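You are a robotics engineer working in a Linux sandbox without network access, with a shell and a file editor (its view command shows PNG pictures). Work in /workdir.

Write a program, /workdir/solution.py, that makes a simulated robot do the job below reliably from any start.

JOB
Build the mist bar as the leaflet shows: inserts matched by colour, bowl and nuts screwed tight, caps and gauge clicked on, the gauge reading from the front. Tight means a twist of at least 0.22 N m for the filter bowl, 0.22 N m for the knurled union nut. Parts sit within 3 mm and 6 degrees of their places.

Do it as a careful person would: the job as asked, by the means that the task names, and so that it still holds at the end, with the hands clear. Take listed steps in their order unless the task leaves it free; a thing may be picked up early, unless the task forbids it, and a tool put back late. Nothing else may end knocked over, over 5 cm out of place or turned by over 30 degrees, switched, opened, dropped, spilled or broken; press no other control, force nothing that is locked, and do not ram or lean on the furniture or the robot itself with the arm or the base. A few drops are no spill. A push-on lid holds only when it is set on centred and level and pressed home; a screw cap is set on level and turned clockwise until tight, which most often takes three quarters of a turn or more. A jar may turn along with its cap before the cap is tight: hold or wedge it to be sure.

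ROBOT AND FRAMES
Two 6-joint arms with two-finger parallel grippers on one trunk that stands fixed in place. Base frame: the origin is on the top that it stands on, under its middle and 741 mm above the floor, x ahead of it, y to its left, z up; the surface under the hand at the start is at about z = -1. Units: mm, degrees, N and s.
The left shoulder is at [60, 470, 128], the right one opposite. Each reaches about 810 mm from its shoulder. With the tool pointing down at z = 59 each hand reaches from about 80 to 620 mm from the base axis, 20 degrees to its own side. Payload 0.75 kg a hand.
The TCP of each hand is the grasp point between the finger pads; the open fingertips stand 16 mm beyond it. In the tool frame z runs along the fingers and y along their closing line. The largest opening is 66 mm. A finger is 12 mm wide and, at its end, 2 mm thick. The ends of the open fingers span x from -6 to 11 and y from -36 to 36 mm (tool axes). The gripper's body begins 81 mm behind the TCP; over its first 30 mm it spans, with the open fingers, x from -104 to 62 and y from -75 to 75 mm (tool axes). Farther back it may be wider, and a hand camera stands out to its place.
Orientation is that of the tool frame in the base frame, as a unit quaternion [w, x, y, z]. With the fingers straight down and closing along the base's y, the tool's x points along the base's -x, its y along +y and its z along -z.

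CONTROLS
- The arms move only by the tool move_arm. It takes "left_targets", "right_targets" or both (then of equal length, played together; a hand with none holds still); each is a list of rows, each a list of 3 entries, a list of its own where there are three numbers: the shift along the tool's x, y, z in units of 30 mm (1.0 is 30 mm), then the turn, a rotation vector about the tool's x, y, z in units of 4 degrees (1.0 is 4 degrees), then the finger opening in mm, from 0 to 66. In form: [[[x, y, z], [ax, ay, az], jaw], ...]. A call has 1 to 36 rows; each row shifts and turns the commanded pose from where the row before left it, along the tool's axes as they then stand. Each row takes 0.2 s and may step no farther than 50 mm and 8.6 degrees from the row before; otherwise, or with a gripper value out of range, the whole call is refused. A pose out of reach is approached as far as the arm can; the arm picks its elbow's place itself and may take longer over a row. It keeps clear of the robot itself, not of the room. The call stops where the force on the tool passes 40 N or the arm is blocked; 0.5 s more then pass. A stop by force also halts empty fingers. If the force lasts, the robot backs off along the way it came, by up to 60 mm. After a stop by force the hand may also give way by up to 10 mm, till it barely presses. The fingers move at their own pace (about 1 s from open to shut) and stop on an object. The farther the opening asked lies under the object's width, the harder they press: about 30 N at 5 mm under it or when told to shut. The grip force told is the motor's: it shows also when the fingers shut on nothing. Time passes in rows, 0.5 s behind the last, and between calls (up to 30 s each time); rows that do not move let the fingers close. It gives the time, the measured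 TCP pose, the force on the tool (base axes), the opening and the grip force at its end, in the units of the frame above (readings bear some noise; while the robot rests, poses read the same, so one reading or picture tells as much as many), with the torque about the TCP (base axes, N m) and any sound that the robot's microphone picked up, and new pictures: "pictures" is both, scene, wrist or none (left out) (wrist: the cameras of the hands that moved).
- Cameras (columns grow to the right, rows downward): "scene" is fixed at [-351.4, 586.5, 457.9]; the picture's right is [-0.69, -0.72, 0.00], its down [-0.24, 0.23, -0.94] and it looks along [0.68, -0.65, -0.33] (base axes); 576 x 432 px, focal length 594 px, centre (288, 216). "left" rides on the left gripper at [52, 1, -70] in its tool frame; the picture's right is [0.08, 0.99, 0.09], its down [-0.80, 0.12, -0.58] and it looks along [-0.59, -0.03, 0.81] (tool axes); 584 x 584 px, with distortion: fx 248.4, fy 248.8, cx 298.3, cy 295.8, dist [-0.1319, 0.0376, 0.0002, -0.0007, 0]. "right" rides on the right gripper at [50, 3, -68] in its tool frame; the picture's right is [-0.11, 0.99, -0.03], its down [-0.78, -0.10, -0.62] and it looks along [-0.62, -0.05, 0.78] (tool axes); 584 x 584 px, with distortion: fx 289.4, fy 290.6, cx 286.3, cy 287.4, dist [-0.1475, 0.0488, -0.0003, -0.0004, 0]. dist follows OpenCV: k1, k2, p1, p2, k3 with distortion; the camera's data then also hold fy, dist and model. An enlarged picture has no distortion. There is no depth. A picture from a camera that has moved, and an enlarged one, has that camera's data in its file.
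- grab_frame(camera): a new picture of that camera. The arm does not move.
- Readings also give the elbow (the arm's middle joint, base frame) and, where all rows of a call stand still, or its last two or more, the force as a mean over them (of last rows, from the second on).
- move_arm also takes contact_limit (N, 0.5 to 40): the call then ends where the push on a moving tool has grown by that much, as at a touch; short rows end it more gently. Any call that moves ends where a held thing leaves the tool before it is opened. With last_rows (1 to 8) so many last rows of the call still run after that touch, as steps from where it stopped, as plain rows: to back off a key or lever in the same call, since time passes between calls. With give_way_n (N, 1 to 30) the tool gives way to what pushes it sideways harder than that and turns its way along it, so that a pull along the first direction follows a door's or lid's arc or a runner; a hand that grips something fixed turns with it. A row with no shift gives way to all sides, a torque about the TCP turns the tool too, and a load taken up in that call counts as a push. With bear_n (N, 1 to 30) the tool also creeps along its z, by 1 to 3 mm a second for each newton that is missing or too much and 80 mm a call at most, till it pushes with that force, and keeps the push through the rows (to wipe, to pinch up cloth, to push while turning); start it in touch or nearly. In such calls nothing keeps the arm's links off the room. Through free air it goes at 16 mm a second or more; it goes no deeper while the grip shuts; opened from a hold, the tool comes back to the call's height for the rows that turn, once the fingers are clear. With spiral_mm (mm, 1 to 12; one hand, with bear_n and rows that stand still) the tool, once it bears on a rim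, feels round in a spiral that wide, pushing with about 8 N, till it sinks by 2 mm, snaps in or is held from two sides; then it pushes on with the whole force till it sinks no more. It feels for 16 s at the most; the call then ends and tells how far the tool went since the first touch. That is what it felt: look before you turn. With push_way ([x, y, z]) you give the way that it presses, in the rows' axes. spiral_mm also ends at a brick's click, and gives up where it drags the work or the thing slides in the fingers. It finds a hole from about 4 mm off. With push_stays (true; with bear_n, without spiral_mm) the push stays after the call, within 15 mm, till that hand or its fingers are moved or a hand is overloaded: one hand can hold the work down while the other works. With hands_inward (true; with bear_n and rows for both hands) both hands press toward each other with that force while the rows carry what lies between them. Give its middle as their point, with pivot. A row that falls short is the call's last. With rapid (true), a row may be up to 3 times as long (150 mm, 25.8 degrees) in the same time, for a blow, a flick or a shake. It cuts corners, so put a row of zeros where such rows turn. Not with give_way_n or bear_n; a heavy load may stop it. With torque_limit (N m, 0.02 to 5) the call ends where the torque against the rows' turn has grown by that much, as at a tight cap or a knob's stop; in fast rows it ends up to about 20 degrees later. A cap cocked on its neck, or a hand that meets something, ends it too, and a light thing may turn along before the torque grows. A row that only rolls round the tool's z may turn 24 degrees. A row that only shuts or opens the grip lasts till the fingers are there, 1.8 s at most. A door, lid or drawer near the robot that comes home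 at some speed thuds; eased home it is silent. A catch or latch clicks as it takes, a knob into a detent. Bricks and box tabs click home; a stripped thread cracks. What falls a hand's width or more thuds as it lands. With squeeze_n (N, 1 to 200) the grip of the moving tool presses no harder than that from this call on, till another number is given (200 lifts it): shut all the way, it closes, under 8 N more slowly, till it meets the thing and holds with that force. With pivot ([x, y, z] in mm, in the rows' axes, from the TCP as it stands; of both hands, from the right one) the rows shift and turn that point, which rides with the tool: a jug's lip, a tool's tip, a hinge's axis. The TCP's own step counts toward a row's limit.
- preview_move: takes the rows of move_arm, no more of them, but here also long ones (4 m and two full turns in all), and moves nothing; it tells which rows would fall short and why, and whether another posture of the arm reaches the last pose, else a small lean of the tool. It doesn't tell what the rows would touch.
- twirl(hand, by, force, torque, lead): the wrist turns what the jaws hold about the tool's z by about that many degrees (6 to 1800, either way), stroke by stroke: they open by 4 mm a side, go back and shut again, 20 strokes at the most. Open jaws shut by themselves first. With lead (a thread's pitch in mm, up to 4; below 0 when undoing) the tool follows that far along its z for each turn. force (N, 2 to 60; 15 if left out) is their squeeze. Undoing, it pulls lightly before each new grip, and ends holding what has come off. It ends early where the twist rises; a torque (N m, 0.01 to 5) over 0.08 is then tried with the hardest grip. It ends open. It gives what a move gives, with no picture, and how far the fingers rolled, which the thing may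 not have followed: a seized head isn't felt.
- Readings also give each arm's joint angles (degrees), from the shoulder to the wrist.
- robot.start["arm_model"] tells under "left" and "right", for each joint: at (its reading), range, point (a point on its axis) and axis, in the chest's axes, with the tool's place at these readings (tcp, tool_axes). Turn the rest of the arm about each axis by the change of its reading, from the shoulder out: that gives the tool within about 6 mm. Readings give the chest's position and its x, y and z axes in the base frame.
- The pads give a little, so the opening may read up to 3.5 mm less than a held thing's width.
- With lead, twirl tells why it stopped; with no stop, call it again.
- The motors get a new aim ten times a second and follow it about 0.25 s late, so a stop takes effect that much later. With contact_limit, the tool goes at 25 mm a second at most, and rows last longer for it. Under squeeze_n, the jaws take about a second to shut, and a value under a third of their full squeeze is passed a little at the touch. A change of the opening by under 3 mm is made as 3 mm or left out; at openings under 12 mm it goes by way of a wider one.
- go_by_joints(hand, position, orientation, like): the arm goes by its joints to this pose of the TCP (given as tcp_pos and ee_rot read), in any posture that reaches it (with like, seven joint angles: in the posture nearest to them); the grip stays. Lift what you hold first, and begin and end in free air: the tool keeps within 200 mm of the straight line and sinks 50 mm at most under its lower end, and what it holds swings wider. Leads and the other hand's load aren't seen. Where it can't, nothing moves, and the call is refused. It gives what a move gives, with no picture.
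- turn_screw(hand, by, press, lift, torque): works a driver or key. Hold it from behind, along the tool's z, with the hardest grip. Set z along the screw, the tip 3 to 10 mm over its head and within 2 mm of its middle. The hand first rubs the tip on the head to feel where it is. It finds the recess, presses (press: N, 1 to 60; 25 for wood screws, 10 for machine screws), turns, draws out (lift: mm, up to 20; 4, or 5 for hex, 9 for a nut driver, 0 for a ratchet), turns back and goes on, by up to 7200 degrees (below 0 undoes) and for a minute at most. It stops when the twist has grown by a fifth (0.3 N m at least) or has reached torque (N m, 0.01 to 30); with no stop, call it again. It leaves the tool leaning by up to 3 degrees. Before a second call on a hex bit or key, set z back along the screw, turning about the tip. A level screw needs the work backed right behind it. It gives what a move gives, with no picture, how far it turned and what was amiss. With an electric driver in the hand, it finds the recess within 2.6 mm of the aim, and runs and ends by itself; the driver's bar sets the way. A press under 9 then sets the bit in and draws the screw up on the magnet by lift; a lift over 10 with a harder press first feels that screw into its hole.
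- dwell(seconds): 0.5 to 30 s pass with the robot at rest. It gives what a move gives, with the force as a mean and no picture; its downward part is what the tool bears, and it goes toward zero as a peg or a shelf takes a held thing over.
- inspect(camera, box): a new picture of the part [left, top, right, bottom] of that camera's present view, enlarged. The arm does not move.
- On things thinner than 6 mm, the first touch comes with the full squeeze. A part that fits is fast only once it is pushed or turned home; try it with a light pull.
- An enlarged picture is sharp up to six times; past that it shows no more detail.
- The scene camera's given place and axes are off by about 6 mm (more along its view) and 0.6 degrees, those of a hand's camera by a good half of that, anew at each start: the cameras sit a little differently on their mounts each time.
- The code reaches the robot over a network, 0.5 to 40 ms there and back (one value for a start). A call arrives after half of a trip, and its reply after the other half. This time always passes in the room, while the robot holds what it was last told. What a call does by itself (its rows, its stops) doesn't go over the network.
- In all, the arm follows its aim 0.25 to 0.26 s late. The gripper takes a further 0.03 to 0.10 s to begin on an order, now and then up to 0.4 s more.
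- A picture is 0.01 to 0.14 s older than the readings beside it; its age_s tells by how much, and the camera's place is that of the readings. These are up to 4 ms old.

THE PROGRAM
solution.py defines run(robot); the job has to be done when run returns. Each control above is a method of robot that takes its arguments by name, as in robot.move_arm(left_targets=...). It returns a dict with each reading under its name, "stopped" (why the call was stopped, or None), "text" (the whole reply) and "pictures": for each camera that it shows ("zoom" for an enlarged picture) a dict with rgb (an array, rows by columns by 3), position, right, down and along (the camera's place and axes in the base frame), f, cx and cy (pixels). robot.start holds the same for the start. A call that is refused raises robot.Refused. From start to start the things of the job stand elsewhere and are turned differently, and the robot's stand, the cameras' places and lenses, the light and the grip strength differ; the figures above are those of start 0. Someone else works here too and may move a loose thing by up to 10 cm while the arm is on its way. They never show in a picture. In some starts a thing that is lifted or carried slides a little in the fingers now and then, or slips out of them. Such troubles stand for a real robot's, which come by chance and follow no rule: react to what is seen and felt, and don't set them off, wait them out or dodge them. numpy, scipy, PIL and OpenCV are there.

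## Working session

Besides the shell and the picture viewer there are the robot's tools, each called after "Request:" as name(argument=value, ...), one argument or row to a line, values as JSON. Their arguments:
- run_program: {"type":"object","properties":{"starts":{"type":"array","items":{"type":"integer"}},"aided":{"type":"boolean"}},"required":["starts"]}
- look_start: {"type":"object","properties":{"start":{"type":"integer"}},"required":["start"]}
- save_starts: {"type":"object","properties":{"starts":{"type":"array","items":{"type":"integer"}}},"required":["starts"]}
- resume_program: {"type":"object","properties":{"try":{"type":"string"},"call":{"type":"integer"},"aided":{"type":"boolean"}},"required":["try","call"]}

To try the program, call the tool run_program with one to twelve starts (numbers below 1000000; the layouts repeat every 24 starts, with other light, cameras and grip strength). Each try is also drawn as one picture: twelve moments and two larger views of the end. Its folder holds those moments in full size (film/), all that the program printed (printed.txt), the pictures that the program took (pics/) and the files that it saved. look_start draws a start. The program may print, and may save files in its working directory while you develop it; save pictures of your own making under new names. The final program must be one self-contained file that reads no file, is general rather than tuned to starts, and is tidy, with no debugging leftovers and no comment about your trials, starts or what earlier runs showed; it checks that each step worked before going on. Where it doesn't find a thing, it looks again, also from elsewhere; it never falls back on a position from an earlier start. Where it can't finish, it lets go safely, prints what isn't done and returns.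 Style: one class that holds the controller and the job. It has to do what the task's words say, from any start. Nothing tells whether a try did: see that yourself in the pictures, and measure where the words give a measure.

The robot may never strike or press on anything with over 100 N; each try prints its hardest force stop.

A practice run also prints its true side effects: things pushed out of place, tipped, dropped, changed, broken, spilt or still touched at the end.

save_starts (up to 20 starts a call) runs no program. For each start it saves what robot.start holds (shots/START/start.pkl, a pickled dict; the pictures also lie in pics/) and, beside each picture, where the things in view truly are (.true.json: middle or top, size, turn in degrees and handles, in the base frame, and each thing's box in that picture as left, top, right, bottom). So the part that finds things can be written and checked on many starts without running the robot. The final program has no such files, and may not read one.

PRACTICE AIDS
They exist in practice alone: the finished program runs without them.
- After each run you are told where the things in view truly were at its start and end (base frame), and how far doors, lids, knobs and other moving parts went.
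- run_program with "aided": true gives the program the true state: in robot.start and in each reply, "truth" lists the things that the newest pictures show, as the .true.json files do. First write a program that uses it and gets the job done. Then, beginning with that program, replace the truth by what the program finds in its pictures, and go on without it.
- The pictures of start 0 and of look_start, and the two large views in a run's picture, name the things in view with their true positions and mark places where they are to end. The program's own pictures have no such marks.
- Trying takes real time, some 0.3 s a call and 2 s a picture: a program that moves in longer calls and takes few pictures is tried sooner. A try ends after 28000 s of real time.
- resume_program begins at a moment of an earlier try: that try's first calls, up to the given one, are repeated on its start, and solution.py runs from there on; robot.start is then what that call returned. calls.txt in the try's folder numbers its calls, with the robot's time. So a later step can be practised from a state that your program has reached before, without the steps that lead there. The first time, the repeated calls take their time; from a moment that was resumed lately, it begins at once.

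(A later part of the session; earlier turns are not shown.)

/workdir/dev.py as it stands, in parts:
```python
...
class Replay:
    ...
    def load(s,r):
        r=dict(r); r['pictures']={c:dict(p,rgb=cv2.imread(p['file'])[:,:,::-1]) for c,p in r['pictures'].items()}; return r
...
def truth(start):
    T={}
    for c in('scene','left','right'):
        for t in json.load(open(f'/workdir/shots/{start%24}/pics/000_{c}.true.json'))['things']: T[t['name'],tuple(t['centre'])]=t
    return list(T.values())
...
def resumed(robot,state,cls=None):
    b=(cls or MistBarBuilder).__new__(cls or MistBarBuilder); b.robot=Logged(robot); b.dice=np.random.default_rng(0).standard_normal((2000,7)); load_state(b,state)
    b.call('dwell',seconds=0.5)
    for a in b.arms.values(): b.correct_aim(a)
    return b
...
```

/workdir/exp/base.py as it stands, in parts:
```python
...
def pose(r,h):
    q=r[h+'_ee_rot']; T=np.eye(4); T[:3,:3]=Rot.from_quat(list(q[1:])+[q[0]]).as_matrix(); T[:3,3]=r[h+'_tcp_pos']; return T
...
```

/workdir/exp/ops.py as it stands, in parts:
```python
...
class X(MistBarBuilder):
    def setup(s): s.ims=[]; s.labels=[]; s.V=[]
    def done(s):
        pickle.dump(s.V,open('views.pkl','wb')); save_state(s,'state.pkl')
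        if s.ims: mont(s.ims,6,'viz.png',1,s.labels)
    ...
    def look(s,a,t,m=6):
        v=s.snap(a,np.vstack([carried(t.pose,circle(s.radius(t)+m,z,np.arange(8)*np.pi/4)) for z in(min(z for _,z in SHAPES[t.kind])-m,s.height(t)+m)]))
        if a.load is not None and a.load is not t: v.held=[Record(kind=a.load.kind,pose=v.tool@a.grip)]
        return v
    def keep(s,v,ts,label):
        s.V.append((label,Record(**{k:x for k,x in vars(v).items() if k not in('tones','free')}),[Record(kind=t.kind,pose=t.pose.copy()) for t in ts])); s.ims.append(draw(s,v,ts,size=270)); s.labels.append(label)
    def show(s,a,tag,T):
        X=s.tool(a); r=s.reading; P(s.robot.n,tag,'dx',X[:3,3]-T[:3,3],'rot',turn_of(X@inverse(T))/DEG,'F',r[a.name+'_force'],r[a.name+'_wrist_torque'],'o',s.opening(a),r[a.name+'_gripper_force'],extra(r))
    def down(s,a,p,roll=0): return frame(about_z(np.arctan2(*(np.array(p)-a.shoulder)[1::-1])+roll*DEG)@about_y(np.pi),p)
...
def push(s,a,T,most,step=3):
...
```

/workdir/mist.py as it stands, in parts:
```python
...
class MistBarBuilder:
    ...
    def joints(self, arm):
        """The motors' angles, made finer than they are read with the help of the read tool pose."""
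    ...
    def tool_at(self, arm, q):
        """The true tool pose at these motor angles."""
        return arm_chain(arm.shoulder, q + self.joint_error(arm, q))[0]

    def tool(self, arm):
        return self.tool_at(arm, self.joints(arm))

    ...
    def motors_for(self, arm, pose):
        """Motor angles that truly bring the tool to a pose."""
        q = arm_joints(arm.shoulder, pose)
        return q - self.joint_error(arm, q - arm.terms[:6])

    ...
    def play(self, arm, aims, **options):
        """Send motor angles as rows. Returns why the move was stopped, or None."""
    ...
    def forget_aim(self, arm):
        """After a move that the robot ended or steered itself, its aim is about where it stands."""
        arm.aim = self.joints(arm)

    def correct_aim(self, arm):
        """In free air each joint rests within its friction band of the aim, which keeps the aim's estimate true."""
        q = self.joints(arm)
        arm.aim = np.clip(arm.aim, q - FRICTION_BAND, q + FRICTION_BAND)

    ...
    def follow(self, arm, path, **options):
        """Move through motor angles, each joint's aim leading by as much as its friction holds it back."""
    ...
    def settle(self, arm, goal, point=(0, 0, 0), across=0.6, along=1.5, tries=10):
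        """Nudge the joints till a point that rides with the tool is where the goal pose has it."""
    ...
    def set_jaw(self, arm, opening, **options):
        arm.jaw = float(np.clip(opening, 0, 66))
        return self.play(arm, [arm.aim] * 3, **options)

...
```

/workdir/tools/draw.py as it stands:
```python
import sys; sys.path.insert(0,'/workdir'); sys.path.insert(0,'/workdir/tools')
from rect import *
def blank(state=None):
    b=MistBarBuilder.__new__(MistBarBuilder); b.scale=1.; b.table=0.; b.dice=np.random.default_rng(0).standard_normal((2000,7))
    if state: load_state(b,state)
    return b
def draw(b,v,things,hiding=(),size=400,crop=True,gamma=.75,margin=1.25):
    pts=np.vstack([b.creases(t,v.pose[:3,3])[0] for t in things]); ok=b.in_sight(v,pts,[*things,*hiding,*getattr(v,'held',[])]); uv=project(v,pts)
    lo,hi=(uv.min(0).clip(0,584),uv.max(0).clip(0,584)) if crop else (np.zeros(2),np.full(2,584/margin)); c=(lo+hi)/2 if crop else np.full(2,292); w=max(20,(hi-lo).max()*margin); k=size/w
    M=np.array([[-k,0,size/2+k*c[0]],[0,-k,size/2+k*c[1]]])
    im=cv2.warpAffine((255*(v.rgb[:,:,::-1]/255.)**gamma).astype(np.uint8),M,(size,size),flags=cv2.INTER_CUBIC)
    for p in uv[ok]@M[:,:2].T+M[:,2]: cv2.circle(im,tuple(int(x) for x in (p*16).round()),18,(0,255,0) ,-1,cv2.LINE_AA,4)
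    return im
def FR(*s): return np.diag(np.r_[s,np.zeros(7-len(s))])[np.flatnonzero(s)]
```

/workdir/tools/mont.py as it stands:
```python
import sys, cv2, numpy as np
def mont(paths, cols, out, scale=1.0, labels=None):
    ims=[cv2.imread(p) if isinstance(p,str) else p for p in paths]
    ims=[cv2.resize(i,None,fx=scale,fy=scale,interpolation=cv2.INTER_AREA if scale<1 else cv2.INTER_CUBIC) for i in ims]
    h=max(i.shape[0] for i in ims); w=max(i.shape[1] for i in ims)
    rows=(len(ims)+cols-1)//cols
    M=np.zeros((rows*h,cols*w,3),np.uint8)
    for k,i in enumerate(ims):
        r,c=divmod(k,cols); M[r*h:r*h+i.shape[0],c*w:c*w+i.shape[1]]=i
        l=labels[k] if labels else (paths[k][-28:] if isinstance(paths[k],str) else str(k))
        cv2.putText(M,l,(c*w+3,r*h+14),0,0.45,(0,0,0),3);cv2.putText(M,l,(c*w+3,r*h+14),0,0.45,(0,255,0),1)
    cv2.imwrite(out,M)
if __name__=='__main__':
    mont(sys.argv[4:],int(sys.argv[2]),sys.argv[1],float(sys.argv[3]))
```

```bash
cd /workdir && tail -n +21 runs/027_start0/out.txt | cut -c1-150
```

```text
37 on dx [ 0.84 -1.33  2.09] rot [-0.1  -0.32 -0.19] F [0.3, -0.7, 5.7] [0.17, 0.15, -0.01] o 42.4 0.1 {}
38 push0 dx [ 0.84 -1.33 19.94] rot [-0.1  -0.32 -0.19] F [-1.2, 2.8, 4.3] [-0.06, 0.03, 0.02] o 42.4 0.2 {}
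39 push5 dx [ 0.25 -0.74 18.32] rot [-0.05 -0.19  0.16] F [0.8, -3.6, 6.2] [0.07, 0.03, -0.02] o 42.9 0.4 {}
40 push5 dx [ 0.16 -0.65 18.13] rot [-0.03 -0.17  0.16] F [-0.2, -0.7, 8.3] [0.14, 0.05, -0.04] o 42.7 0.4 {}
41 push10 dx [ 0.38 -0.34 16.35] rot [-0.25 -0.12  0.14] F [3.9, -7.6, 16.4] [0.23, 0.1, -0.03] o 42.7 0.9 {}
42 push10 dx [ 0.38 -0.25 16.15] rot [-0.25 -0.13  0.14] F [1.8, -5.0, 15.8] [0.26, 0.15, 0.03] o 42.7 0.5 {}
43 push15 dx [ 0.37 -0.33 13.91] rot [-0.04  0.03  0.15] F [2.2, -4.7, 17.4] [0.14, 0.1, -0.03] o 42.7 0.4 {}
44 push15 dx [ 0.37 -0.23 12.  ] rot [ 0.13  0.16 -0.1 ] F [2.7, -3.7, 15.1] [0.03, 0.04, 0.02] o 42.7 0.3 {}
45 push15 dx [ 0.17 -0.41 10.49] rot [ 0.17  0.17 -0.23] F [2.9, -5.7, 17.5] [0.02, 0.11, 0.02] o 42.7 0.7 {}
46 push15 dx [ 0.35 -0.11  7.43] rot [-0.08  0.06 -0.2 ] F [4.3, -7.9, 16.7] [0.05, 0.13, 0.03] o 42.7 0.8 {}
47 push15 dx [ 0.27 -0.24  6.53] rot [-0.2  -0.02 -0.21] F [3.2, -6.1, 16.6] [0.01, 0.13, 0.03] o 42.7 0.3 {}
48 push20 dx [0.38 0.35 2.11] rot [0.1  0.1  0.44] F [4.6, -8.5, 16.6] [-0.16, 0.12, 0.04] o 43.2 2.2 {}
49 push20 dx [0.17 0.37 0.4 ] rot [0.04 0.08 0.43] F [4.6, -7.3, 21.7] [-0.2, 0.19, 0.05] o 43.2 2.1 {}
50 push20 dx [0.17 0.37 0.4 ] rot [0.04 0.08 0.43] F [2.5, -4.2, 19.9] [-0.48, -0.01, 0.08] o 43.2 2.0 {}
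51 push25 dx [0.17 0.47 0.42] rot [0.04 0.07 0.43] F [5.3, -9.6, 29.4] [0.38, 0.17, 0.23] o 43.2 2.0 {}
0.39070500412126796 [ 0.12  0.33 49.21] [-0.04  0.05  1.  ]
far screen 0.47 [431.92 161.95  -1.11]
near 0.44 [431.92 162.34  -1.24]
63 at dx [ 0.17 -0.44 -0.8 ] rot [0.1  0.23 0.08] F [2.8, -2.6, 3.8] [0.21, 0.21, 0.01] o 37.5 0.1 {}
64 shut dx [-0.8   0.64 -3.3 ] rot [0.18 0.3  0.09] F [-6.3, 4.7, 0.2] [-0.17, -0.2, 0.01] o 23.5 13.5 {}
65 lift dx [-0.79  0.08 42.87] rot [0.52 0.78 0.02] F [0.1, -0.7, -4.4] [-0.1, -0.22, 0.02] o 23.5 13.0 {}
inhand screen 0.44 [ 0.67  0.07 50.71] [ 1.32  0.25 51.37] [0.45 0.01]
inhand screen 0.42 [ 1.32  0.25 51.37] [ 1.41  0.18 51.26] [0.45 0.02]
host 0.53 [273.6   88.97  -0.62]
79 hoverTrue dx [-0.28 -0.05 -0.52] rot [ 0.04  0.11 -0.18] F [-0.1, -1.0, -5.3] [-0.11, -0.05, 0.01] o 23.5 13.1 {}
80 enter dx [ 0.5  -0.24  2.75] rot [-0.23 -0.33  0.09] F [0.8, -0.9, 3.0] [0.15, 0.12, 0.03] o 23.5 13.4 {}
81 seat dx [ 0.26 -0.15  2.57] rot [-0.22 -0.34  0.05] F [0.3, -3.0, 6.3] [0.22, 0.15, 0.0] o 23.2 13.1 {}
82 eased dx [ 0.15 -0.34  1.95] rot [-0.09 -0.41  0.04] F [-1.2, 0.2, -0.5] [0.0, 0.12, 0.02] o 23.2 12.1 {}
inhand screen 0.37 [ 1.41  0.18 51.26] [ 3.46 -0.11 50.51] [-1.65  0.35]
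height [-0.47  1.41 53.16]
84 push0 dx [ 0.26 -0.45  1.86] rot [-0.24 -0.3  -0.04] F [1.5, -3.4, 5.3] [0.31, 0.1, 0.0] o 23.2 12.9 {}
85 push5 dx [ 0.49 -0.22  0.33] rot [-0.17  0.01 -0.02] F [0.7, -0.7, 5.1] [-0.13, -0.01, 0.01] o 23.2 13.9 {}
86 push5 dx [ 0.49 -0.22  0.23] rot [-0.16  0.01 -0.02] F [0.4, -1.1, 5.6] [-0.05, -0.02, -0.01] o 23.2 12.9 {}
87 push10 dx [ 0.07  0.39 -1.43] rot [ 0.16  0.16 -0.04] F [-2.5, 2.2, 7.6] [-0.31, -0.12, 0.02] o 23.2 13.3 {}
88 push10 dx [ 0.07  0.38 -1.52] rot [ 0.21  0.06 -0.03] F [-0.3, 0.8, 9.7] [-0.23, -0.04, 0.02] o 23.2 12.5 {}
90 open dx [ 0.47 -0.54 -1.78] rot [-0.08 -0.06 -0.03] F [3.4, -5.5, 0.7] [0.11, 0.13, 0.01] o 38.1 0.1 {}
92 up dx [ 0.21  0.16 30.58] rot [-0.01 -0.12 -0.03] F [3.0, -6.2, 3.9] [0.28, 0.16, 0.03] o 65.9 0.0 {}
result screen 0.48 [-0.86  1.99 49.56]
0.6090571644779664 [273.41 366.77  29.34] [-0.27 -0.96  0.02]
100 shut dx [ 0.17 -0.25 -0.06] rot [-0.25 -0.2   0.11] F [-0.9, -0.9, 4.3] [0.21, 0.03, 0.07] o 42.4 29.2 {}
inhand bowl 0.6 [30.17 -0.16 34.86] [30.16  0.22 34.48] [-40.86  -0.01]
inhand bowl 0.54 [30.16  0.22 34.48] [30.03  0.19 34.53] [-40.68   0.01]
[-0.  0.  1.]
108 down dx [ 0.46 -0.09 -0.92] rot [-0.18 -0.19  0.38] F [0.7, -1.3, 3.0] [0.23, 0.01, 0.21] o 42.4 30.2 {}
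far bowl 0.52 [400.89 299.    -1.73]
near 0.47 [400.99 299.31  -1.57]
118 at dx [-0.27 -0.08  0.94] rot [ 0.09  0.01 -0.1 ] F [1.4, -1.2, 3.9] [0.13, 0.27, 0.0] o 58.1 0.0 {}
119 shut dx [-0.66  0.01  0.06] rot [ 0.04 -0.02 -0.09] F [2.5, -0.9, 6.5] [0.12, 0.3, -0.04] o 43.2 29.9 {}
120 lift dx [-1.71  0.5  47.23] rot [ 0.25  0.42 -0.11] F [-0.2, -0.2, -6.0] [-0.09, -0.24, -0.03] o 43.2 30.2 {}
inhand bowl 0.46 [-0.6   0.24 54.06] [-0.71  0.18 54.44] [0.46 0.19]
inhand bowl 0.48 [-0.71  0.18 54.44] [-0.83  0.3  54.48] [0.57 0.04]
host 0.29 [273.14  88.94  -1.84]
138 hoverFalse dx [-0.18 -0.15  0.86] rot [-0.01  0.   -0.05] F [-2.3, 2.8, -0.4] [-0.28, -0.09, -0.03] o 43.2 29.8 {}
139 enter dx [ 0.53 -0.35  2.06] rot [-0.16  0.15 -0.04] F [1.0, -2.2, 3.7] [0.27, 0.09, 0.02] o 43.2 29.6 {}
140 seat dx [0.52 0.25 0.68] rot [-0.14  0.02 -0.02] F [1.8, -1.4, 3.2] [0.2, 0.18, -0.04] o 43.2 30.1 {}
141 press2 dx [ 0.43  0.15 -0.  ] rot [-0.16 -0.01 -0.04] F [2.5, -4.6, 15.2] [0.29, 0.2, -0.01] o 43.2 29.9 {}
142 press4 dx [ 0.43  0.15 -0.  ] rot [-0.17 -0.01 -0.  ] F [2.9, -3.2, 13.8] [0.09, 0.08, -0.01] o 43.2 29.3 {}
143 eased dx [ 0.33  0.15 -0.  ] rot [-0.14 -0.05  0.02] F [-3.4, 7.3, 2.4] [-0.31, 0.08, 0.01] o 43.2 30.1 {}
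inhand bowl 0.46 [-0.83  0.3  54.48] [-1.09  0.41 54.61] [ 0.66 -0.1 ]
height [ 0.54  0.02 63.96]
```

```bash
cd /workdir && tail -1 runs/027_start0/calls.txt; cat runs/020_start0/solution.py; cat > solution.py <<'E'
import sys; sys.path.insert(0,'/workdir/exp')
from ops import *
def run(robot):
    s=b=resumed(robot,'/workdir/runs/027_start0/state.pkl',X); b.setup(); a=b.arms['left']; fil,seal,scr,t=b.things
    try:
        a.load=None; c=t.pose[:3,3].copy(); c[:2]=fil.pose[:2,3]+[.5,0]
        def Q(z,roll):
            q=s.motors_for(a,s.down(a,np.r_[c[:2],z+38+16])); q[5]=roll*DEG; return q
        z=c[2]
        for k in range(6):
            s.set_jaw(a,58); s.correct_aim(a); q=a.aim.copy(); q[5]=-160*DEG; s.play(a,list(np.linspace(a.aim,q,16)[1:])); T=s.tool_at(a,Q(z,-160)); s.settle(a,T)
            v=s.look(a,t); sc=s.fit([t],[v],FR(1,1,2),(3,1.2),[fil,seal]); P('bowl',sc,t.pose[:3,3]); z=t.pose[2,3]; s.keep(v,[t,seal],'b')
            a.jaw=0; s.play(a,[a.aim],squeeze_n=200); s.show(a,'shut',T); z0=s.tool(a)[2,3]-54
            st=s.follow(a,[Q(z0-1.8*u,-160+320*u) for u in np.linspace(0,1,23)[1:]],torque_limit=.2); s.show(a,'turned',T); P(s.joints(a)[5]/DEG)
            if st: break
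        for k in range(7):
            q=a.aim.copy(); q[5]+=1.5*DEG; s.play(a,[q,q]); s.show(a,'more',T); P(s.joints(a)[5]/DEG,q[5]/DEG)
        s.forget_aim(a); s.set_jaw(a,58); v=s.look(a,t); sc=s.fit([t],[v],FR(1,1,2),(3,1.2),[fil,seal]); P('bowl',sc,t.pose[:3,3]); s.keep(v,[t,seal],'b')
    finally: b.done()
E
```

```text
192 278.2 s inspect
import sys; sys.path.insert(0,'/workdir/exp')
from ops import *
def run(robot):
    b=resumed(robot,'/workdir/runs/019_start0/state.pkl',X); b.setup(); a=b.arms['right']; port,ins,ris,nut,cap=b.things
    def see(tag):
        v=b.look(a,nut,12); sc=b.fit([nut],[v],FR(1,1,2,.03,.03),(5,2,1),[ris]); a.grip=inverse(v.tool)@nut.pose; P(b.robot.n,tag,round(sc,2),nut.pose[:3,3]-port.pose[:3,3],nut.pose[:2,2]/DEG,a.grip[:3,3],b.reading['right_force'],b.reading['right_wrist_torque'],b.opening(a),b.reading['right_gripper_force'],round(b.joints(a)[5]/DEG),extra(b.reading)); b.keep(v,[nut,port],tag)
    def roll(to,step=20,**o):
        q=a.aim.copy(); q[5]=to*DEG; return b.play(a,list(np.linspace(a.aim,q,int(abs(to-a.aim[5]/DEG)/step)+2)[1:]),**o)
    try:
        b.set_jaw(a,40); see('open'); roll(-160); see('back')
        for k in range(3):
            T=b.down(a,nut.pose[:3,3]+UP*22); T=T@frame(about_z(-160*DEG)); b.settle(a,T,[0,0,14],.5,1); a.jaw=0; b.play(a,[a.aim],squeeze_n=200); see('shut')
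            st=None
            for to in(-80,0,80,160):
                st=roll(to,12,torque_limit=.15); see('roll')
                if st: break
            if st: break
            b.set_jaw(a,40); roll(-160); see('back')
    finally: b.done()
```

Request:
resume_program(
  try="027_start0",
  call=192,
)

```text
start 0: the program crashed; ended at 302 s after 17 calls; force stops 0; side effects: mb bowl is still touched; picture: runs/028_start0/film.png
truly, at the start (base frame, mm): filter seal middle [212.0, 324.0, 23.0], turned -161.0 degrees; filter screen middle [427.0, 164.0, 29.0], turned 101.0 degrees; flow insert middle [198.0, -338.0, 23.0], turned -68.0 degrees; riser tube middle [351.0, -60.0, 34.0], turned -122.0 degrees; flow insert middle [246.0, -218.0, 23.0], turned -67.0 degrees; riser tube middle [154.0, -38.0, 34.0], turned 45.0 degrees; flow insert middle [211.0, -279.0, 23.0], turned -130.0 degrees; riser tube middle [528.0, -279.0, 34.0], turned -95.0 degrees; filter bowl middle [295.0, 355.0, 33.0], turned -109.0 degrees; pressure gauge middle [319.0, 146.0, 18.0], turned -30.0 degrees; knurled union nut middle [346.0, -241.0, 19.0], turned 122.0 degrees; mist cap middle [282.0, -235.0, 19.0], turned -11.0 degrees; knurled union nut middle [326.0, -311.0, 19.0], turned -35.0 degrees; mist cap middle [274.0, -293.0, 19.0], turned 137.0 degrees; knurled union nut middle [312.0, -372.0, 19.0], turned 91.0 degrees; mist cap middle [241.0, -348.0, 19.0], turned -161.0 degrees
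truly, at the end (base frame, mm): filter seal middle [268.0, 91.0, 53.0], turned -178.0 degrees; filter screen middle [269.0, 90.0, 79.0], turned 82.0 degrees; flow insert middle [198.0, -338.0, 23.0], turned -68.0 degrees; riser tube middle [351.0, -60.0, 34.0], turned -122.0 degrees; flow insert middle [246.0, -218.0, 23.0], turned -67.0 degrees; riser tube middle [154.0, -38.0, 34.0], turned 45.0 degrees; flow insert middle [211.0, -279.0, 23.0], turned -130.0 degrees; riser tube middle [528.0, -279.0, 34.0], turned -95.0 degrees; filter bowl middle [269.0, 90.0, 91.0], turned -57.0 degrees; pressure gauge middle [319.0, 146.0, 18.0], turned -30.0 degrees; knurled union nut middle [346.0, -241.0, 19.0], turned 122.0 degrees; mist cap middle [282.0, -235.0, 19.0], turned -11.0 degrees; knurled union nut middle [326.0, -311.0, 19.0], turned -35.0 degrees; mist cap middle [274.0, -293.0, 19.0], turned 137.0 degrees; knurled union nut middle [312.0, -372.0, 19.0], turned 91.0 degrees; mist cap middle [241.0, -348.0, 19.0], turned -161.0 degrees
Traceback (most recent call last):
  File "solution.py", line 14, in run
    st=s.follow(a,[Q(z0-1.8*u,-160+320*u) for u in np.linspace(0,1,23)[1:]],torque_limit=.2); s.show(a,'turned',T); P(s.joints(a)[5]/DEG)
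  File "/workdir/mist.py", line 316, in follow
    return self.play(arm, aims, **options)
           ~~~~~~~~~^^^^^^^^^^^^^^^^^^^^^^
  File "/workdir/mist.py", line 270, in play
    reply = self.call("move_arm", **{arm.name + "_targets": rows}, **options)
  File "/workdir/mist.py", line 256, in call
    reply = getattr(self.robot, control)(**arguments)
  File "/workdir/dev.py", line 21, in f
    try: r=getattr(s._r,name)(**kw)
           ~~~~~~~~~~~~~~~~~~^^^^^^
Refused: row 1 steps farther than a row can; nothing moved
```

```bash
cd /workdir && cat runs/028_start0/out.txt | cut -c1-190
```

```text
bowl 0.4857310879897797 [273.44  88.96  62.11]
7 shut dx [-0.31  0.03 -0.53] rot [ 0.07  0.11 -0.04] F [-0.1, -3.5, 0.9] [-0.14, -0.36, 0.01] o 42.7 29.7 {}
8 turned dx [-0.42 -0.37 -1.93] rot [-0.06 -0.03 40.54] F [-0.2, -1.1, 0.0] [0.22, 0.18, 0.07] o 42.7 30.0 {}
159.37676039304097
bowl 0.5382629663398741 [273.63  88.75  60.22]
16 shut dx [-0.31  0.43  0.96] rot [ 0.08  0.   -0.19] F [0.5, -2.1, -0.2] [-0.14, -0.39, 0.02] o 42.9 29.3 {}
```

```bash
cd /workdir && python - <<'E'
s=open('/workdir/solution.py').read()
s=s.replace("st=s.follow(a,[Q(z0-1.8*u,-160+320*u) for u in np.linspace(0,1,23)[1:]],torque_limit=.2)","q=a.aim.copy(); q[5]=160*DEG; st=s.play(a,list(np.linspace(a.aim,q,23)[1:]),torque_limit=.2)")
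open('/workdir/solution.py','w').write(s)
E
```

```text
(no output)
```

Request:
resume_program(
  try="027_start0",
  call=192,
)

```text
start 0: the program ran to its end; ended at 340 s after 41 calls; force stops 0; side effects: the hand isn't clear of mb screen; picture: runs/029_start0/film.png
truly, at the start (base frame, mm): filter seal middle [212.0, 324.0, 23.0], turned -161.0 degrees; filter screen middle [427.0, 164.0, 29.0], turned 101.0 degrees; flow insert middle [198.0, -338.0, 23.0], turned -68.0 degrees; riser tube middle [351.0, -60.0, 34.0], turned -122.0 degrees; flow insert middle [246.0, -218.0, 23.0], turned -67.0 degrees; riser tube middle [154.0, -38.0, 34.0], turned 45.0 degrees; flow insert middle [211.0, -279.0, 23.0], turned -130.0 degrees; riser tube middle [528.0, -279.0, 34.0], turned -95.0 degrees; filter bowl middle [295.0, 355.0, 33.0], turned -109.0 degrees; pressure gauge middle [319.0, 146.0, 18.0], turned -30.0 degrees; knurled union nut middle [346.0, -241.0, 19.0], turned 122.0 degrees; mist cap middle [282.0, -235.0, 19.0], turned -11.0 degrees; knurled union nut middle [326.0, -311.0, 19.0], turned -35.0 degrees; mist cap middle [274.0, -293.0, 19.0], turned 137.0 degrees; knurled union nut middle [312.0, -372.0, 19.0], turned 91.0 degrees; mist cap middle [241.0, -348.0, 19.0], turned -161.0 degrees
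truly, at the end (base frame, mm): filter seal middle [268.0, 91.0, 53.0], turned -178.0 degrees; flow insert middle [198.0, -338.0, 23.0], turned -68.0 degrees; riser tube middle [351.0, -60.0, 34.0], turned -122.0 degrees; flow insert middle [246.0, -218.0, 23.0], turned -67.0 degrees; riser tube middle [154.0, -38.0, 34.0], turned 45.0 degrees; flow insert middle [211.0, -279.0, 23.0], turned -130.0 degrees; riser tube middle [528.0, -279.0, 34.0], turned -95.0 degrees; filter bowl middle [269.0, 90.0, 86.0], turned 136.0 degrees; pressure gauge middle [319.0, 146.0, 18.0], turned -30.0 degrees; knurled union nut middle [346.0, -241.0, 19.0], turned 122.0 degrees; mist cap middle [282.0, -235.0, 19.0], turned -11.0 degrees; knurled union nut middle [326.0, -311.0, 19.0], turned -35.0 degrees; mist cap middle [274.0, -293.0, 19.0], turned 137.0 degrees; knurled union nut middle [312.0, -372.0, 19.0], turned 91.0 degrees; mist cap middle [241.0, -348.0, 19.0], turned -161.0 degrees; filter parts board middle [252.0, 285.0, 14.0], turned -91.0 degrees
```

```bash
cd /workdir && cat runs/029_start0/out.txt | cut -c1-190
```

```text
bowl 0.4780254762842083 [273.57  88.81  62.04]
14 shut dx [-0.25 -0.45  0.8 ] rot [-0.21 -0.22  0.21] F [-1.7, 3.2, 1.1] [-0.25, -0.12, -0.03] o 42.7 30.3 {}
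15 turned dx [ 0.18 -0.47 -1.22] rot [ 0.04 -0.11 40.74] F [-1.1, -0.9, -0.6] [0.21, -0.04, 0.01] o 42.7 29.4 {}
159.16669181959045
bowl 0.5391563259777582 [273.2   88.85  60.38]
19 shut dx [-0.13 -0.25 -1.17] rot [ 0.13  0.06 -0.02] F [-1.1, 2.6, 1.6] [-0.12, 0.12, 0.02] o 42.9 29.9 {}
20 turned dx [-0.12 -0.06 -2.39] rot [ 0.29 -0.04 40.85] F [0.7, -2.3, 0.1] [0.39, -0.01, 0.0] o 42.9 30.1 {}
159.06967657874208
bowl 0.46391684484304396 [273.34  88.9   58.4 ]
25 shut dx [-0.22 -0.05 -0.74] rot [0.23 0.2  0.27] F [4.6, -9.2, 0.2] [0.05, 0.14, 0.04] o 43.7 30.5 {}
26 turned dx [-0.23 -0.14 -1.32] rot [ 0.14  0.03 41.  ] F [2.0, -5.1, -9.7] [0.2, 0.02, 0.05] o 43.5 29.8 {}
158.96940988250125
bowl 0.5345730587252672 [273.77  88.81  56.85]
31 shut dx [-0.44  0.35  0.57] rot [ 0.14 -0.03  0.28] F [1.5, -0.8, 2.8] [-0.03, -0.1, -0.05] o 42.4 29.7 {}
32 turned dx [ 1.87  1.32 -0.7 ] rot [ -0.14  -0.48 108.57] F [2.2, -0.5, 0.4] [-0.22, -0.17, -0.4] o 42.7 28.1 {'stopped': 'stopped in row 20 (left hand): the torque grew by the amount aske
91.41410795762575
33 more dx [ 1.79  1.23 -0.71] rot [ -0.12  -0.35 108.92] F [2.2, -0.3, 1.4] [0.28, -0.11, -0.07] o 42.4 27.0 {}
91.13099784609666 92.91410795762575
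34 more dx [ 1.89  1.24 -0.71] rot [ -0.06  -0.24 108.87] F [1.9, -0.4, 1.6] [0.2, -0.05, 0.31] o 42.4 27.2 {}
91.27598409144986 94.41410795762573
35 more dx [ 1.72  1.15 -0.71] rot [  0.05   0.04 107.93] F [0.1, 1.5, 0.1] [0.02, -0.13, 0.47] o 42.4 27.4 {}
92.37875210825909 95.91410795762573
36 more dx [ 1.71  1.15 -0.72] rot [  0.08   0.08 106.87] F [-0.8, 3.2, 0.0] [-0.24, -0.11, 0.56] o 42.4 26.9 {}
93.47204004098519 97.41410795762573
37 more dx [ 1.81  1.26 -0.71] rot [  0.1    0.01 105.57] F [0.4, 1.3, -0.4] [-0.13, -0.04, 0.63] o 42.4 28.1 {}
94.75198994017853 98.91410795762573
38 more dx [ 2.1   1.44 -0.71] rot [  0.03  -0.13 104.33] F [1.8, 0.1, -0.2] [0.12, 0.13, 0.63] o 42.7 28.6 {}
95.92741644982944 100.41410795762572
39 more dx [ 2.51  1.55 -0.81] rot [ -0.09  -0.34 102.4 ] F [1.3, 0.8, -1.3] [0.24, 0.16, 0.59] o 42.7 28.4 {}
97.76041217771645 101.91410795762572
bowl 0.4825657786236528 [273.64  88.79  55.59]
```

```bash
cd /workdir
python - <<'E'
import sys; sys.path.insert(0,'/workdir')
from dev import *
for t in truth(0):
    print({k:v for k,v in t.items() if k!='box'})
names=set()
for s in range(24): names|={t['name'] for t in truth(s)}
print(names)
E
```

```text
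{'name': 'filter seal', 'centre': [212.0, 324.0, 23.0], 'size': [49.0, 49.0, 8.0], 'yaw': -161.0, 'tilt': 0, 'foot_top_z': [19.0, 27.0]}
{'name': 'filter screen', 'centre': [427.0, 164.0, 29.0], 'size': [25.0, 24.0, 60.0], 'yaw': 101.0, 'tilt': 0, 'foot_top_z': [-1.0, 58.0]}
{'name': 'flow insert', 'centre': [198.0, -338.0, 23.0], 'size': [20.0, 20.0, 28.0], 'yaw': -68.0, 'tilt': 0, 'foot_top_z': [9.0, 37.0]}
{'name': 'riser tube', 'centre': [351.0, -60.0, 34.0], 'size': [21.0, 20.0, 70.0], 'yaw': -122.0, 'tilt': 0, 'foot_top_z': [-1.0, 68.0]}
{'name': 'flow insert', 'centre': [246.0, -218.0, 23.0], 'size': [20.0, 20.0, 28.0], 'yaw': -67.0, 'tilt': 0, 'foot_top_z': [9.0, 37.0]}
{'name': 'riser tube', 'centre': [154.0, -38.0, 34.0], 'size': [21.0, 20.0, 70.0], 'yaw': 45.0, 'tilt': 0, 'foot_top_z': [-1.0, 68.0]}
{'name': 'flow insert', 'centre': [211.0, -279.0, 23.0], 'size': [20.0, 20.0, 28.0], 'yaw': -130.0, 'tilt': 0, 'foot_top_z': [9.0, 37.0]}
{'name': 'riser tube', 'centre': [528.0, -279.0, 34.0], 'size': [21.0, 20.0, 70.0], 'yaw': -95.0, 'tilt': 0, 'foot_top_z': [-1.0, 68.0]}
{'name': 'filter bowl', 'centre': [295.0, 355.0, 33.0], 'size': [49.0, 49.0, 60.0], 'yaw': -109.0, 'tilt': 93, 'foot_top_z': [7.0, 58.0]}
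{'name': 'pressure gauge', 'centre': [319.0, 146.0, 18.0], 'size': [40.0, 40.0, 38.0], 'yaw': -30.0, 'tilt': 0, 'foot_top_z': [-1.0, 37.0]}
{'name': 'knurled union nut', 'centre': [346.0, -241.0, 19.0], 'size': [32.0, 30.0, 20.0], 'yaw': 122.0, 'tilt': 0, 'foot_top_z': [9.0, 29.0]}
{'name': 'mist cap', 'centre': [282.0, -235.0, 19.0], 'size': [18.0, 18.0, 21.0], 'yaw': -11.0, 'tilt': 0, 'foot_top_z': [9.0, 30.0]}
{'name': 'knurled union nut', 'centre': [326.0, -311.0, 19.0], 'size': [32.0, 30.0, 20.0], 'yaw': -35.0, 'tilt': 0, 'foot_top_z': [9.0, 29.0]}
{'name': 'mist cap', 'centre': [274.0, -293.0, 19.0], 'size': [18.0, 18.0, 21.0], 'yaw': 137.0, 'tilt': 0, 'foot_top_z': [9.0, 30.0]}
{'name': 'knurled union nut', 'centre': [312.0, -372.0, 19.0], 'size': [32.0, 30.0, 20.0], 'yaw': 91.0, 'tilt': 0, 'foot_top_z': [9.0, 29.0]}
{'name': 'mist cap', 'centre': [241.0, -348.0, 19.0], 'size': [18.0, 18.0, 21.0], 'yaw': -161.0, 'tilt': 0, 'foot_top_z': [9.0, 30.0]}
{'filter screen', 'pressure gauge', 'riser tube', 'mist cap', 'filter bowl', 'knurled union nut', 'flow insert', 'leaflet', 'thumb nut', 'filter seal', 'outlet parts board'}
```

```bash
cd /workdir && python - <<'E'
import sys; sys.path.insert(0,'/workdir'); sys.path.insert(0,'/workdir/tools')
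from dev import *
from mont import mont
ims=[]
for s in range(24):
    d=pickle.load(open(f'shots/{s}/start.pkl','rb')); ims.append(d['pictures']['scene']['rgb'][:,:,::-1].copy())
mont(ims,5,'viz/a.png',0.66,[str(s) for s in range(24)])
E
```

```text
(no output)
```

View /workdir/viz/a.png

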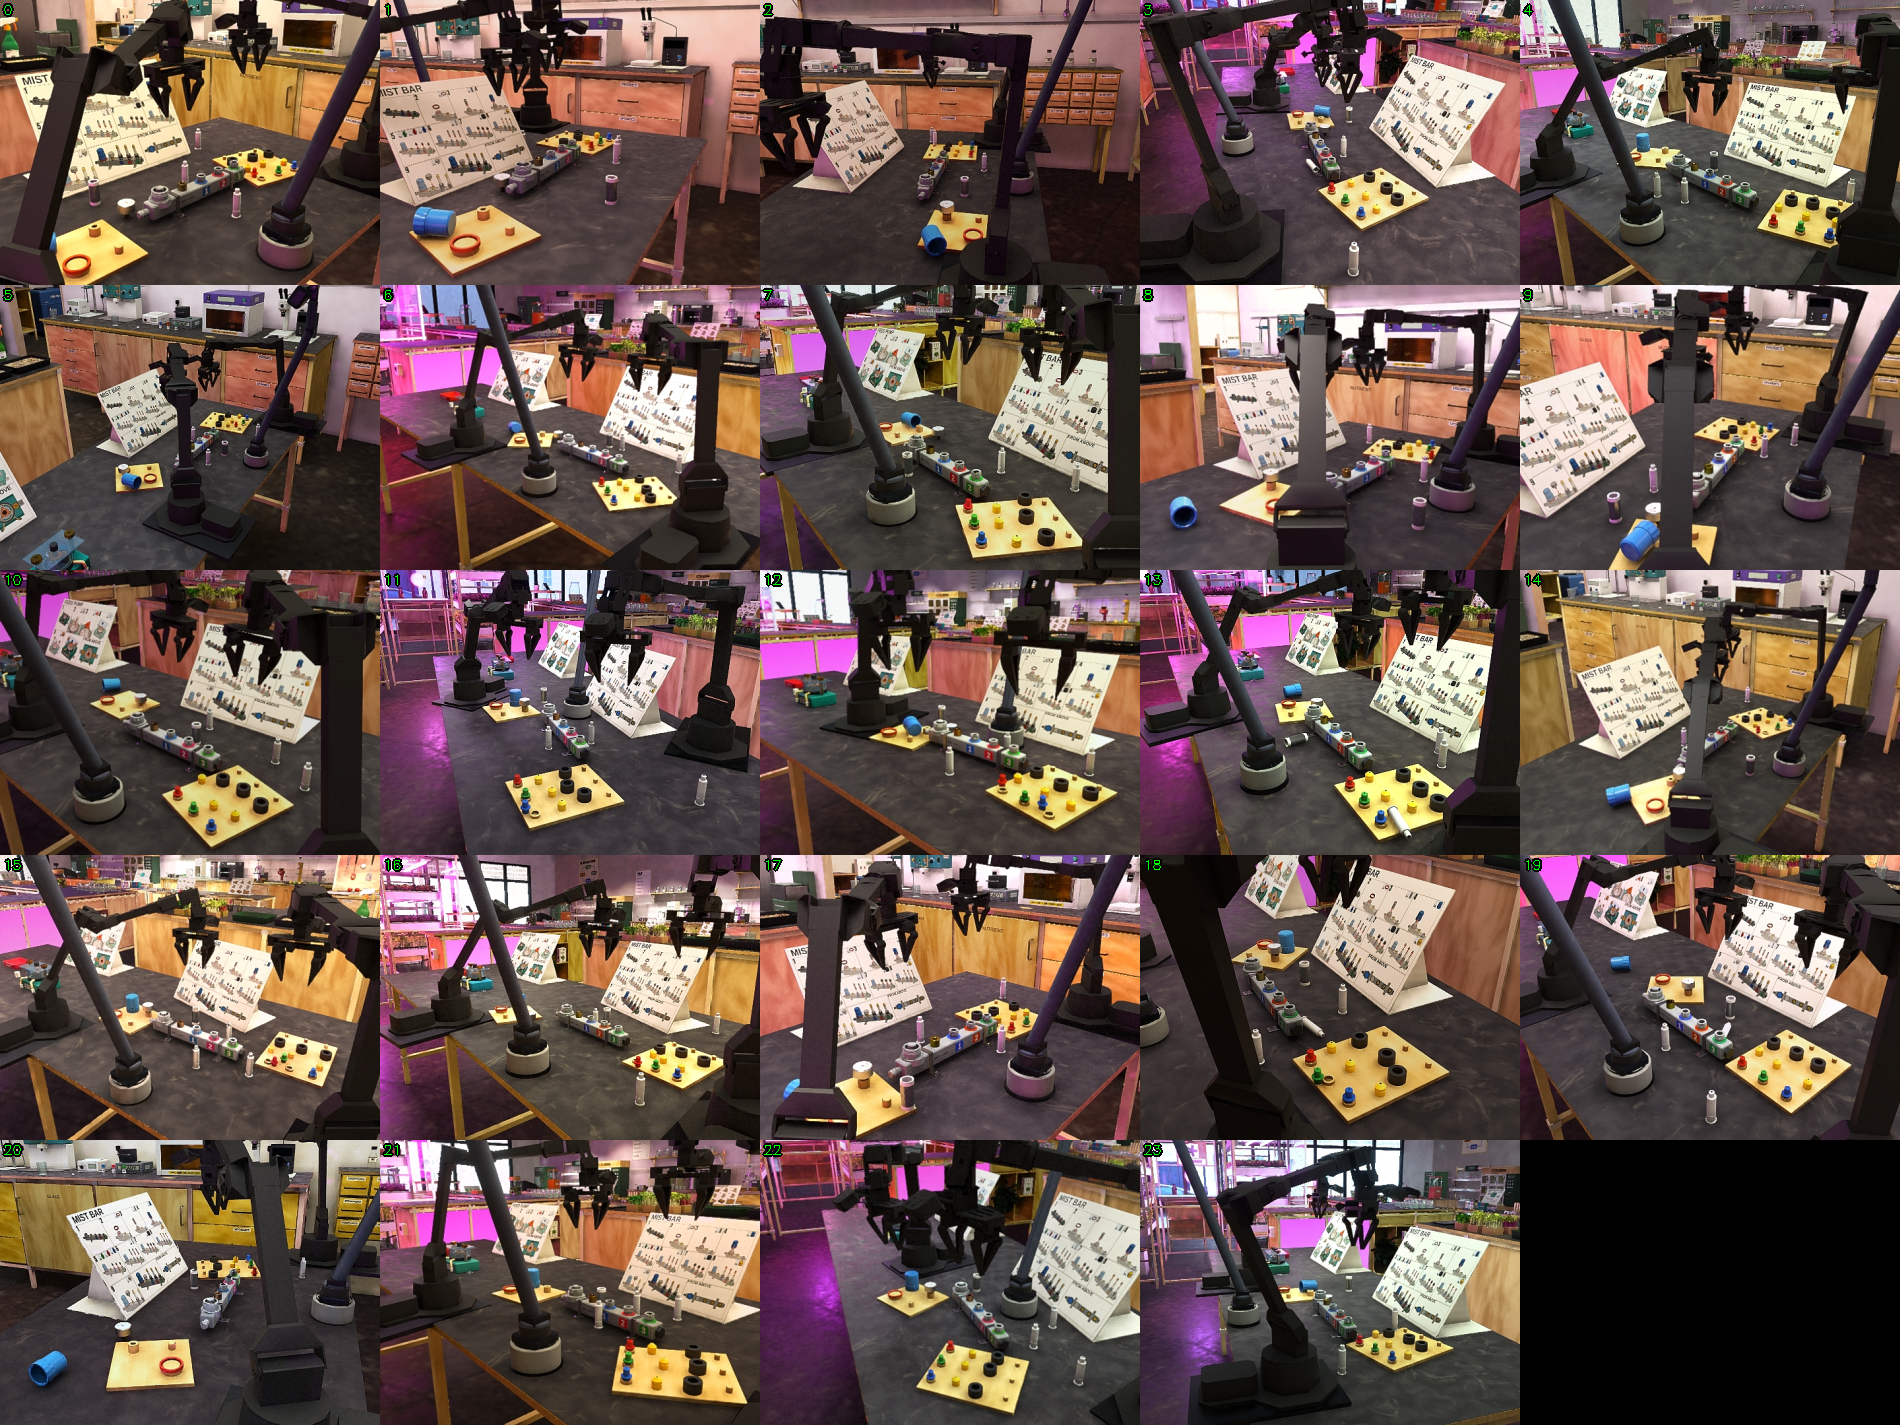

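```bash
cd /workdir && python - <<'E'
import sys; sys.path.insert(0,'/workdir')
from dev import *
ab={'filter screen':'scr','pressure gauge':'g','riser tube':'r','filter bowl':'B','leaflet':'L','filter seal':'se','outlet parts board':'ob','thumb nut':'TN'}
for s in range(24):
    T=truth(s); out=[]
    for t in T:
        if t['name'] in ab and t['name']!='thumb nut': out.append(f"{ab[t['name']]}({t['centre'][0]:.0f},{t['centre'][1]:.0f},{t['centre'][2]:.0f}{'/%d'%t['tilt'] if t.get('tilt',0)>2 else ''})")
        elif t.get('tilt',0)>2: out.append(t['name']+str(t['tilt']))
    c=np.mean([t['centre'] for t in T if t['name']=='mist cap'],0)
    print(s,len(T),' '.join(out),'caps',c.round() if np.ndim(c) else '')
E
```

```text
0 16 se(212,324,23) scr(427,164,29) r(351,-60,34) r(154,-38,34) r(528,-279,34) B(295,355,33/93) g(319,146,18) caps [ 266. -292.   19.]
1 16 se(488,-421,19) scr(627,-98,26) r(522,219,31) r(227,130,31) r(534,172,31) B(402,-404,30/93) g(369,-162,14) caps [376. 299.  16.]
2 16 se(111,304,15) scr(155,65,21) r(326,-366,35) r(353,-437,26) r(105,-130,26) B(195,344,24/90) g(184,223,28) caps [ 218. -293.   12.]
3 16 se(205,285,15) scr(416,227,22) r(351,-81,27) r(243,-147,0/91) r(304,-562,27) B(307,264,26/93) g(304,93,10) caps [ 368. -338.   12.]
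4 16 se(295,348,23) scr(403,74,29) r(172,11,34) r(155,99,34) r(429,-363,34) B(386,396,40) g(340,146,17) caps [ 265. -301.   19.]
5 16 se(295,360,17) scr(149,5,23) r(170,117,28) r(339,-40,28) r(86,-224,28) B(336,428,27/93) g(412,381,22) caps [ 255. -305.   13.]
6 16 se(215,345,14) scr(433,72,19) r(440,16,24) r(280,-407,24) r(395,-242,24) B(288,466,20/78) g(352,269,9) caps [ 150. -211.   10.]
7 16 se(232,440,23) scr(123,130,28) r(387,-180,33) r(319,-6,33) r(178,-379,33) B(317,418,32/93) g(331,281,18) caps [ 134. -196.   19.]
8 16 se(299,279,22) scr(22,155,28) r(384,32,33) r(100,-89,33) r(394,-327,33) B(440,415,22/93) g(388,201,35) caps [ 214. -297.   18.]
9 16 se(147,302,20) scr(355,233,26) r(169,-201,32) r(346,99,32) r(112,-320,32) B(240,301,30/93) g(262,217,25) caps [ 267. -310.   17.]
10 16 se(300,444,21) scr(337,54,27) r(367,-265,32) r(412,-157,32) r(428,87,32) B(388,557,21/93) g(369,347,26) caps [ 177. -167.   18.]
11 16 se(112,-290,18) scr(-63,-185,25) r(369,490,30) r(295,55,30) r(201,150,30) B(43,-248,35) g(86,-174,32) caps [513. 192.  15.]
12 16 se(126,-321,15) scr(-91,-267,21) r(246,-44,26) r(79,35,26) r(88,244,26) B(76,-271,25/93) g(19,-168,10) caps [255. 181.  12.]
13 16 se(296,354,16) scr(163,111,4/90) r(362,-220,28) r(417,-174,28) r(104,-305,11/92) B(384,463,16/93) g(334,240,30) caps [ 158. -229.   13.]
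14 16 se(227,398,23) scr(94,91,30) r(372,-441,35) r(378,51,35) r(445,-160,35) B(336,421,28/81) g(248,257,28) caps [ 188. -259.   20.]
15 16 se(232,331,24) scr(388,88,30) r(349,-72,35) r(178,-71,35) r(239,-204,35) B(308,324,40) g(311,245,37) caps [ 371. -275.   20.]
16 16 se(216,402,16) scr(383,48,21) r(43,-279,26) r(331,55,26) r(535,-252,26) B(289,386,31) g(220,244,11) caps [ 220. -244.   13.]
17 16 se(198,341,18) scr(141,229,35) r(334,-6,30) r(351,-438,30) r(137,-98,30) B(290,358,29/93) g(266,238,32) L(564,-5,117) caps [ 213. -278.   15.]
18 16 se(433,313,25) scr(415,24,31) r(411,-161,37) r(166,-228,37) r(309,-192,9/91) B(477,246,42) g(410,193,39) caps [ 293. -361.   21.]
19 16 se(330,315,23) scr(350,27,29) r(281,-22,7/91) r(126,32,34) r(53,-205,34) B(290,510,23/93) g(337,193,37) caps [ 261. -213.   19.]
20 16 se(285,370,22) scr(394,-60,28) r(97,-255,33) r(540,-276,33) B(503,456,22/93) g(440,283,17) ob(340,-240,9) caps [ 317. -257.   19.]
21 16 se(267,392,21) scr(349,97,27) r(360,-12,32) r(231,17,32) r(402,-109,32) B(358,389,37) g(332,183,16) caps [ 116. -205.   18.]
22 16 se(263,-264,17) scr(15,-178,22) r(117,298,27) r(98,153,27) r(-11,116,27) B(190,-290,32) g(172,-204,29) caps [294. 135.  13.]
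23 16 se(193,294,16) scr(472,270,23) r(196,-435,28) r(439,-233,39) B(290,263,27/93) g(319,90,11) caps [ 368. -349.   12.]
```

```bash
cd /workdir && cp runs/010_start0/solution.py solution.py && ls runs | tail -3
```

```text
027_start0
028_start0
029_start0
```

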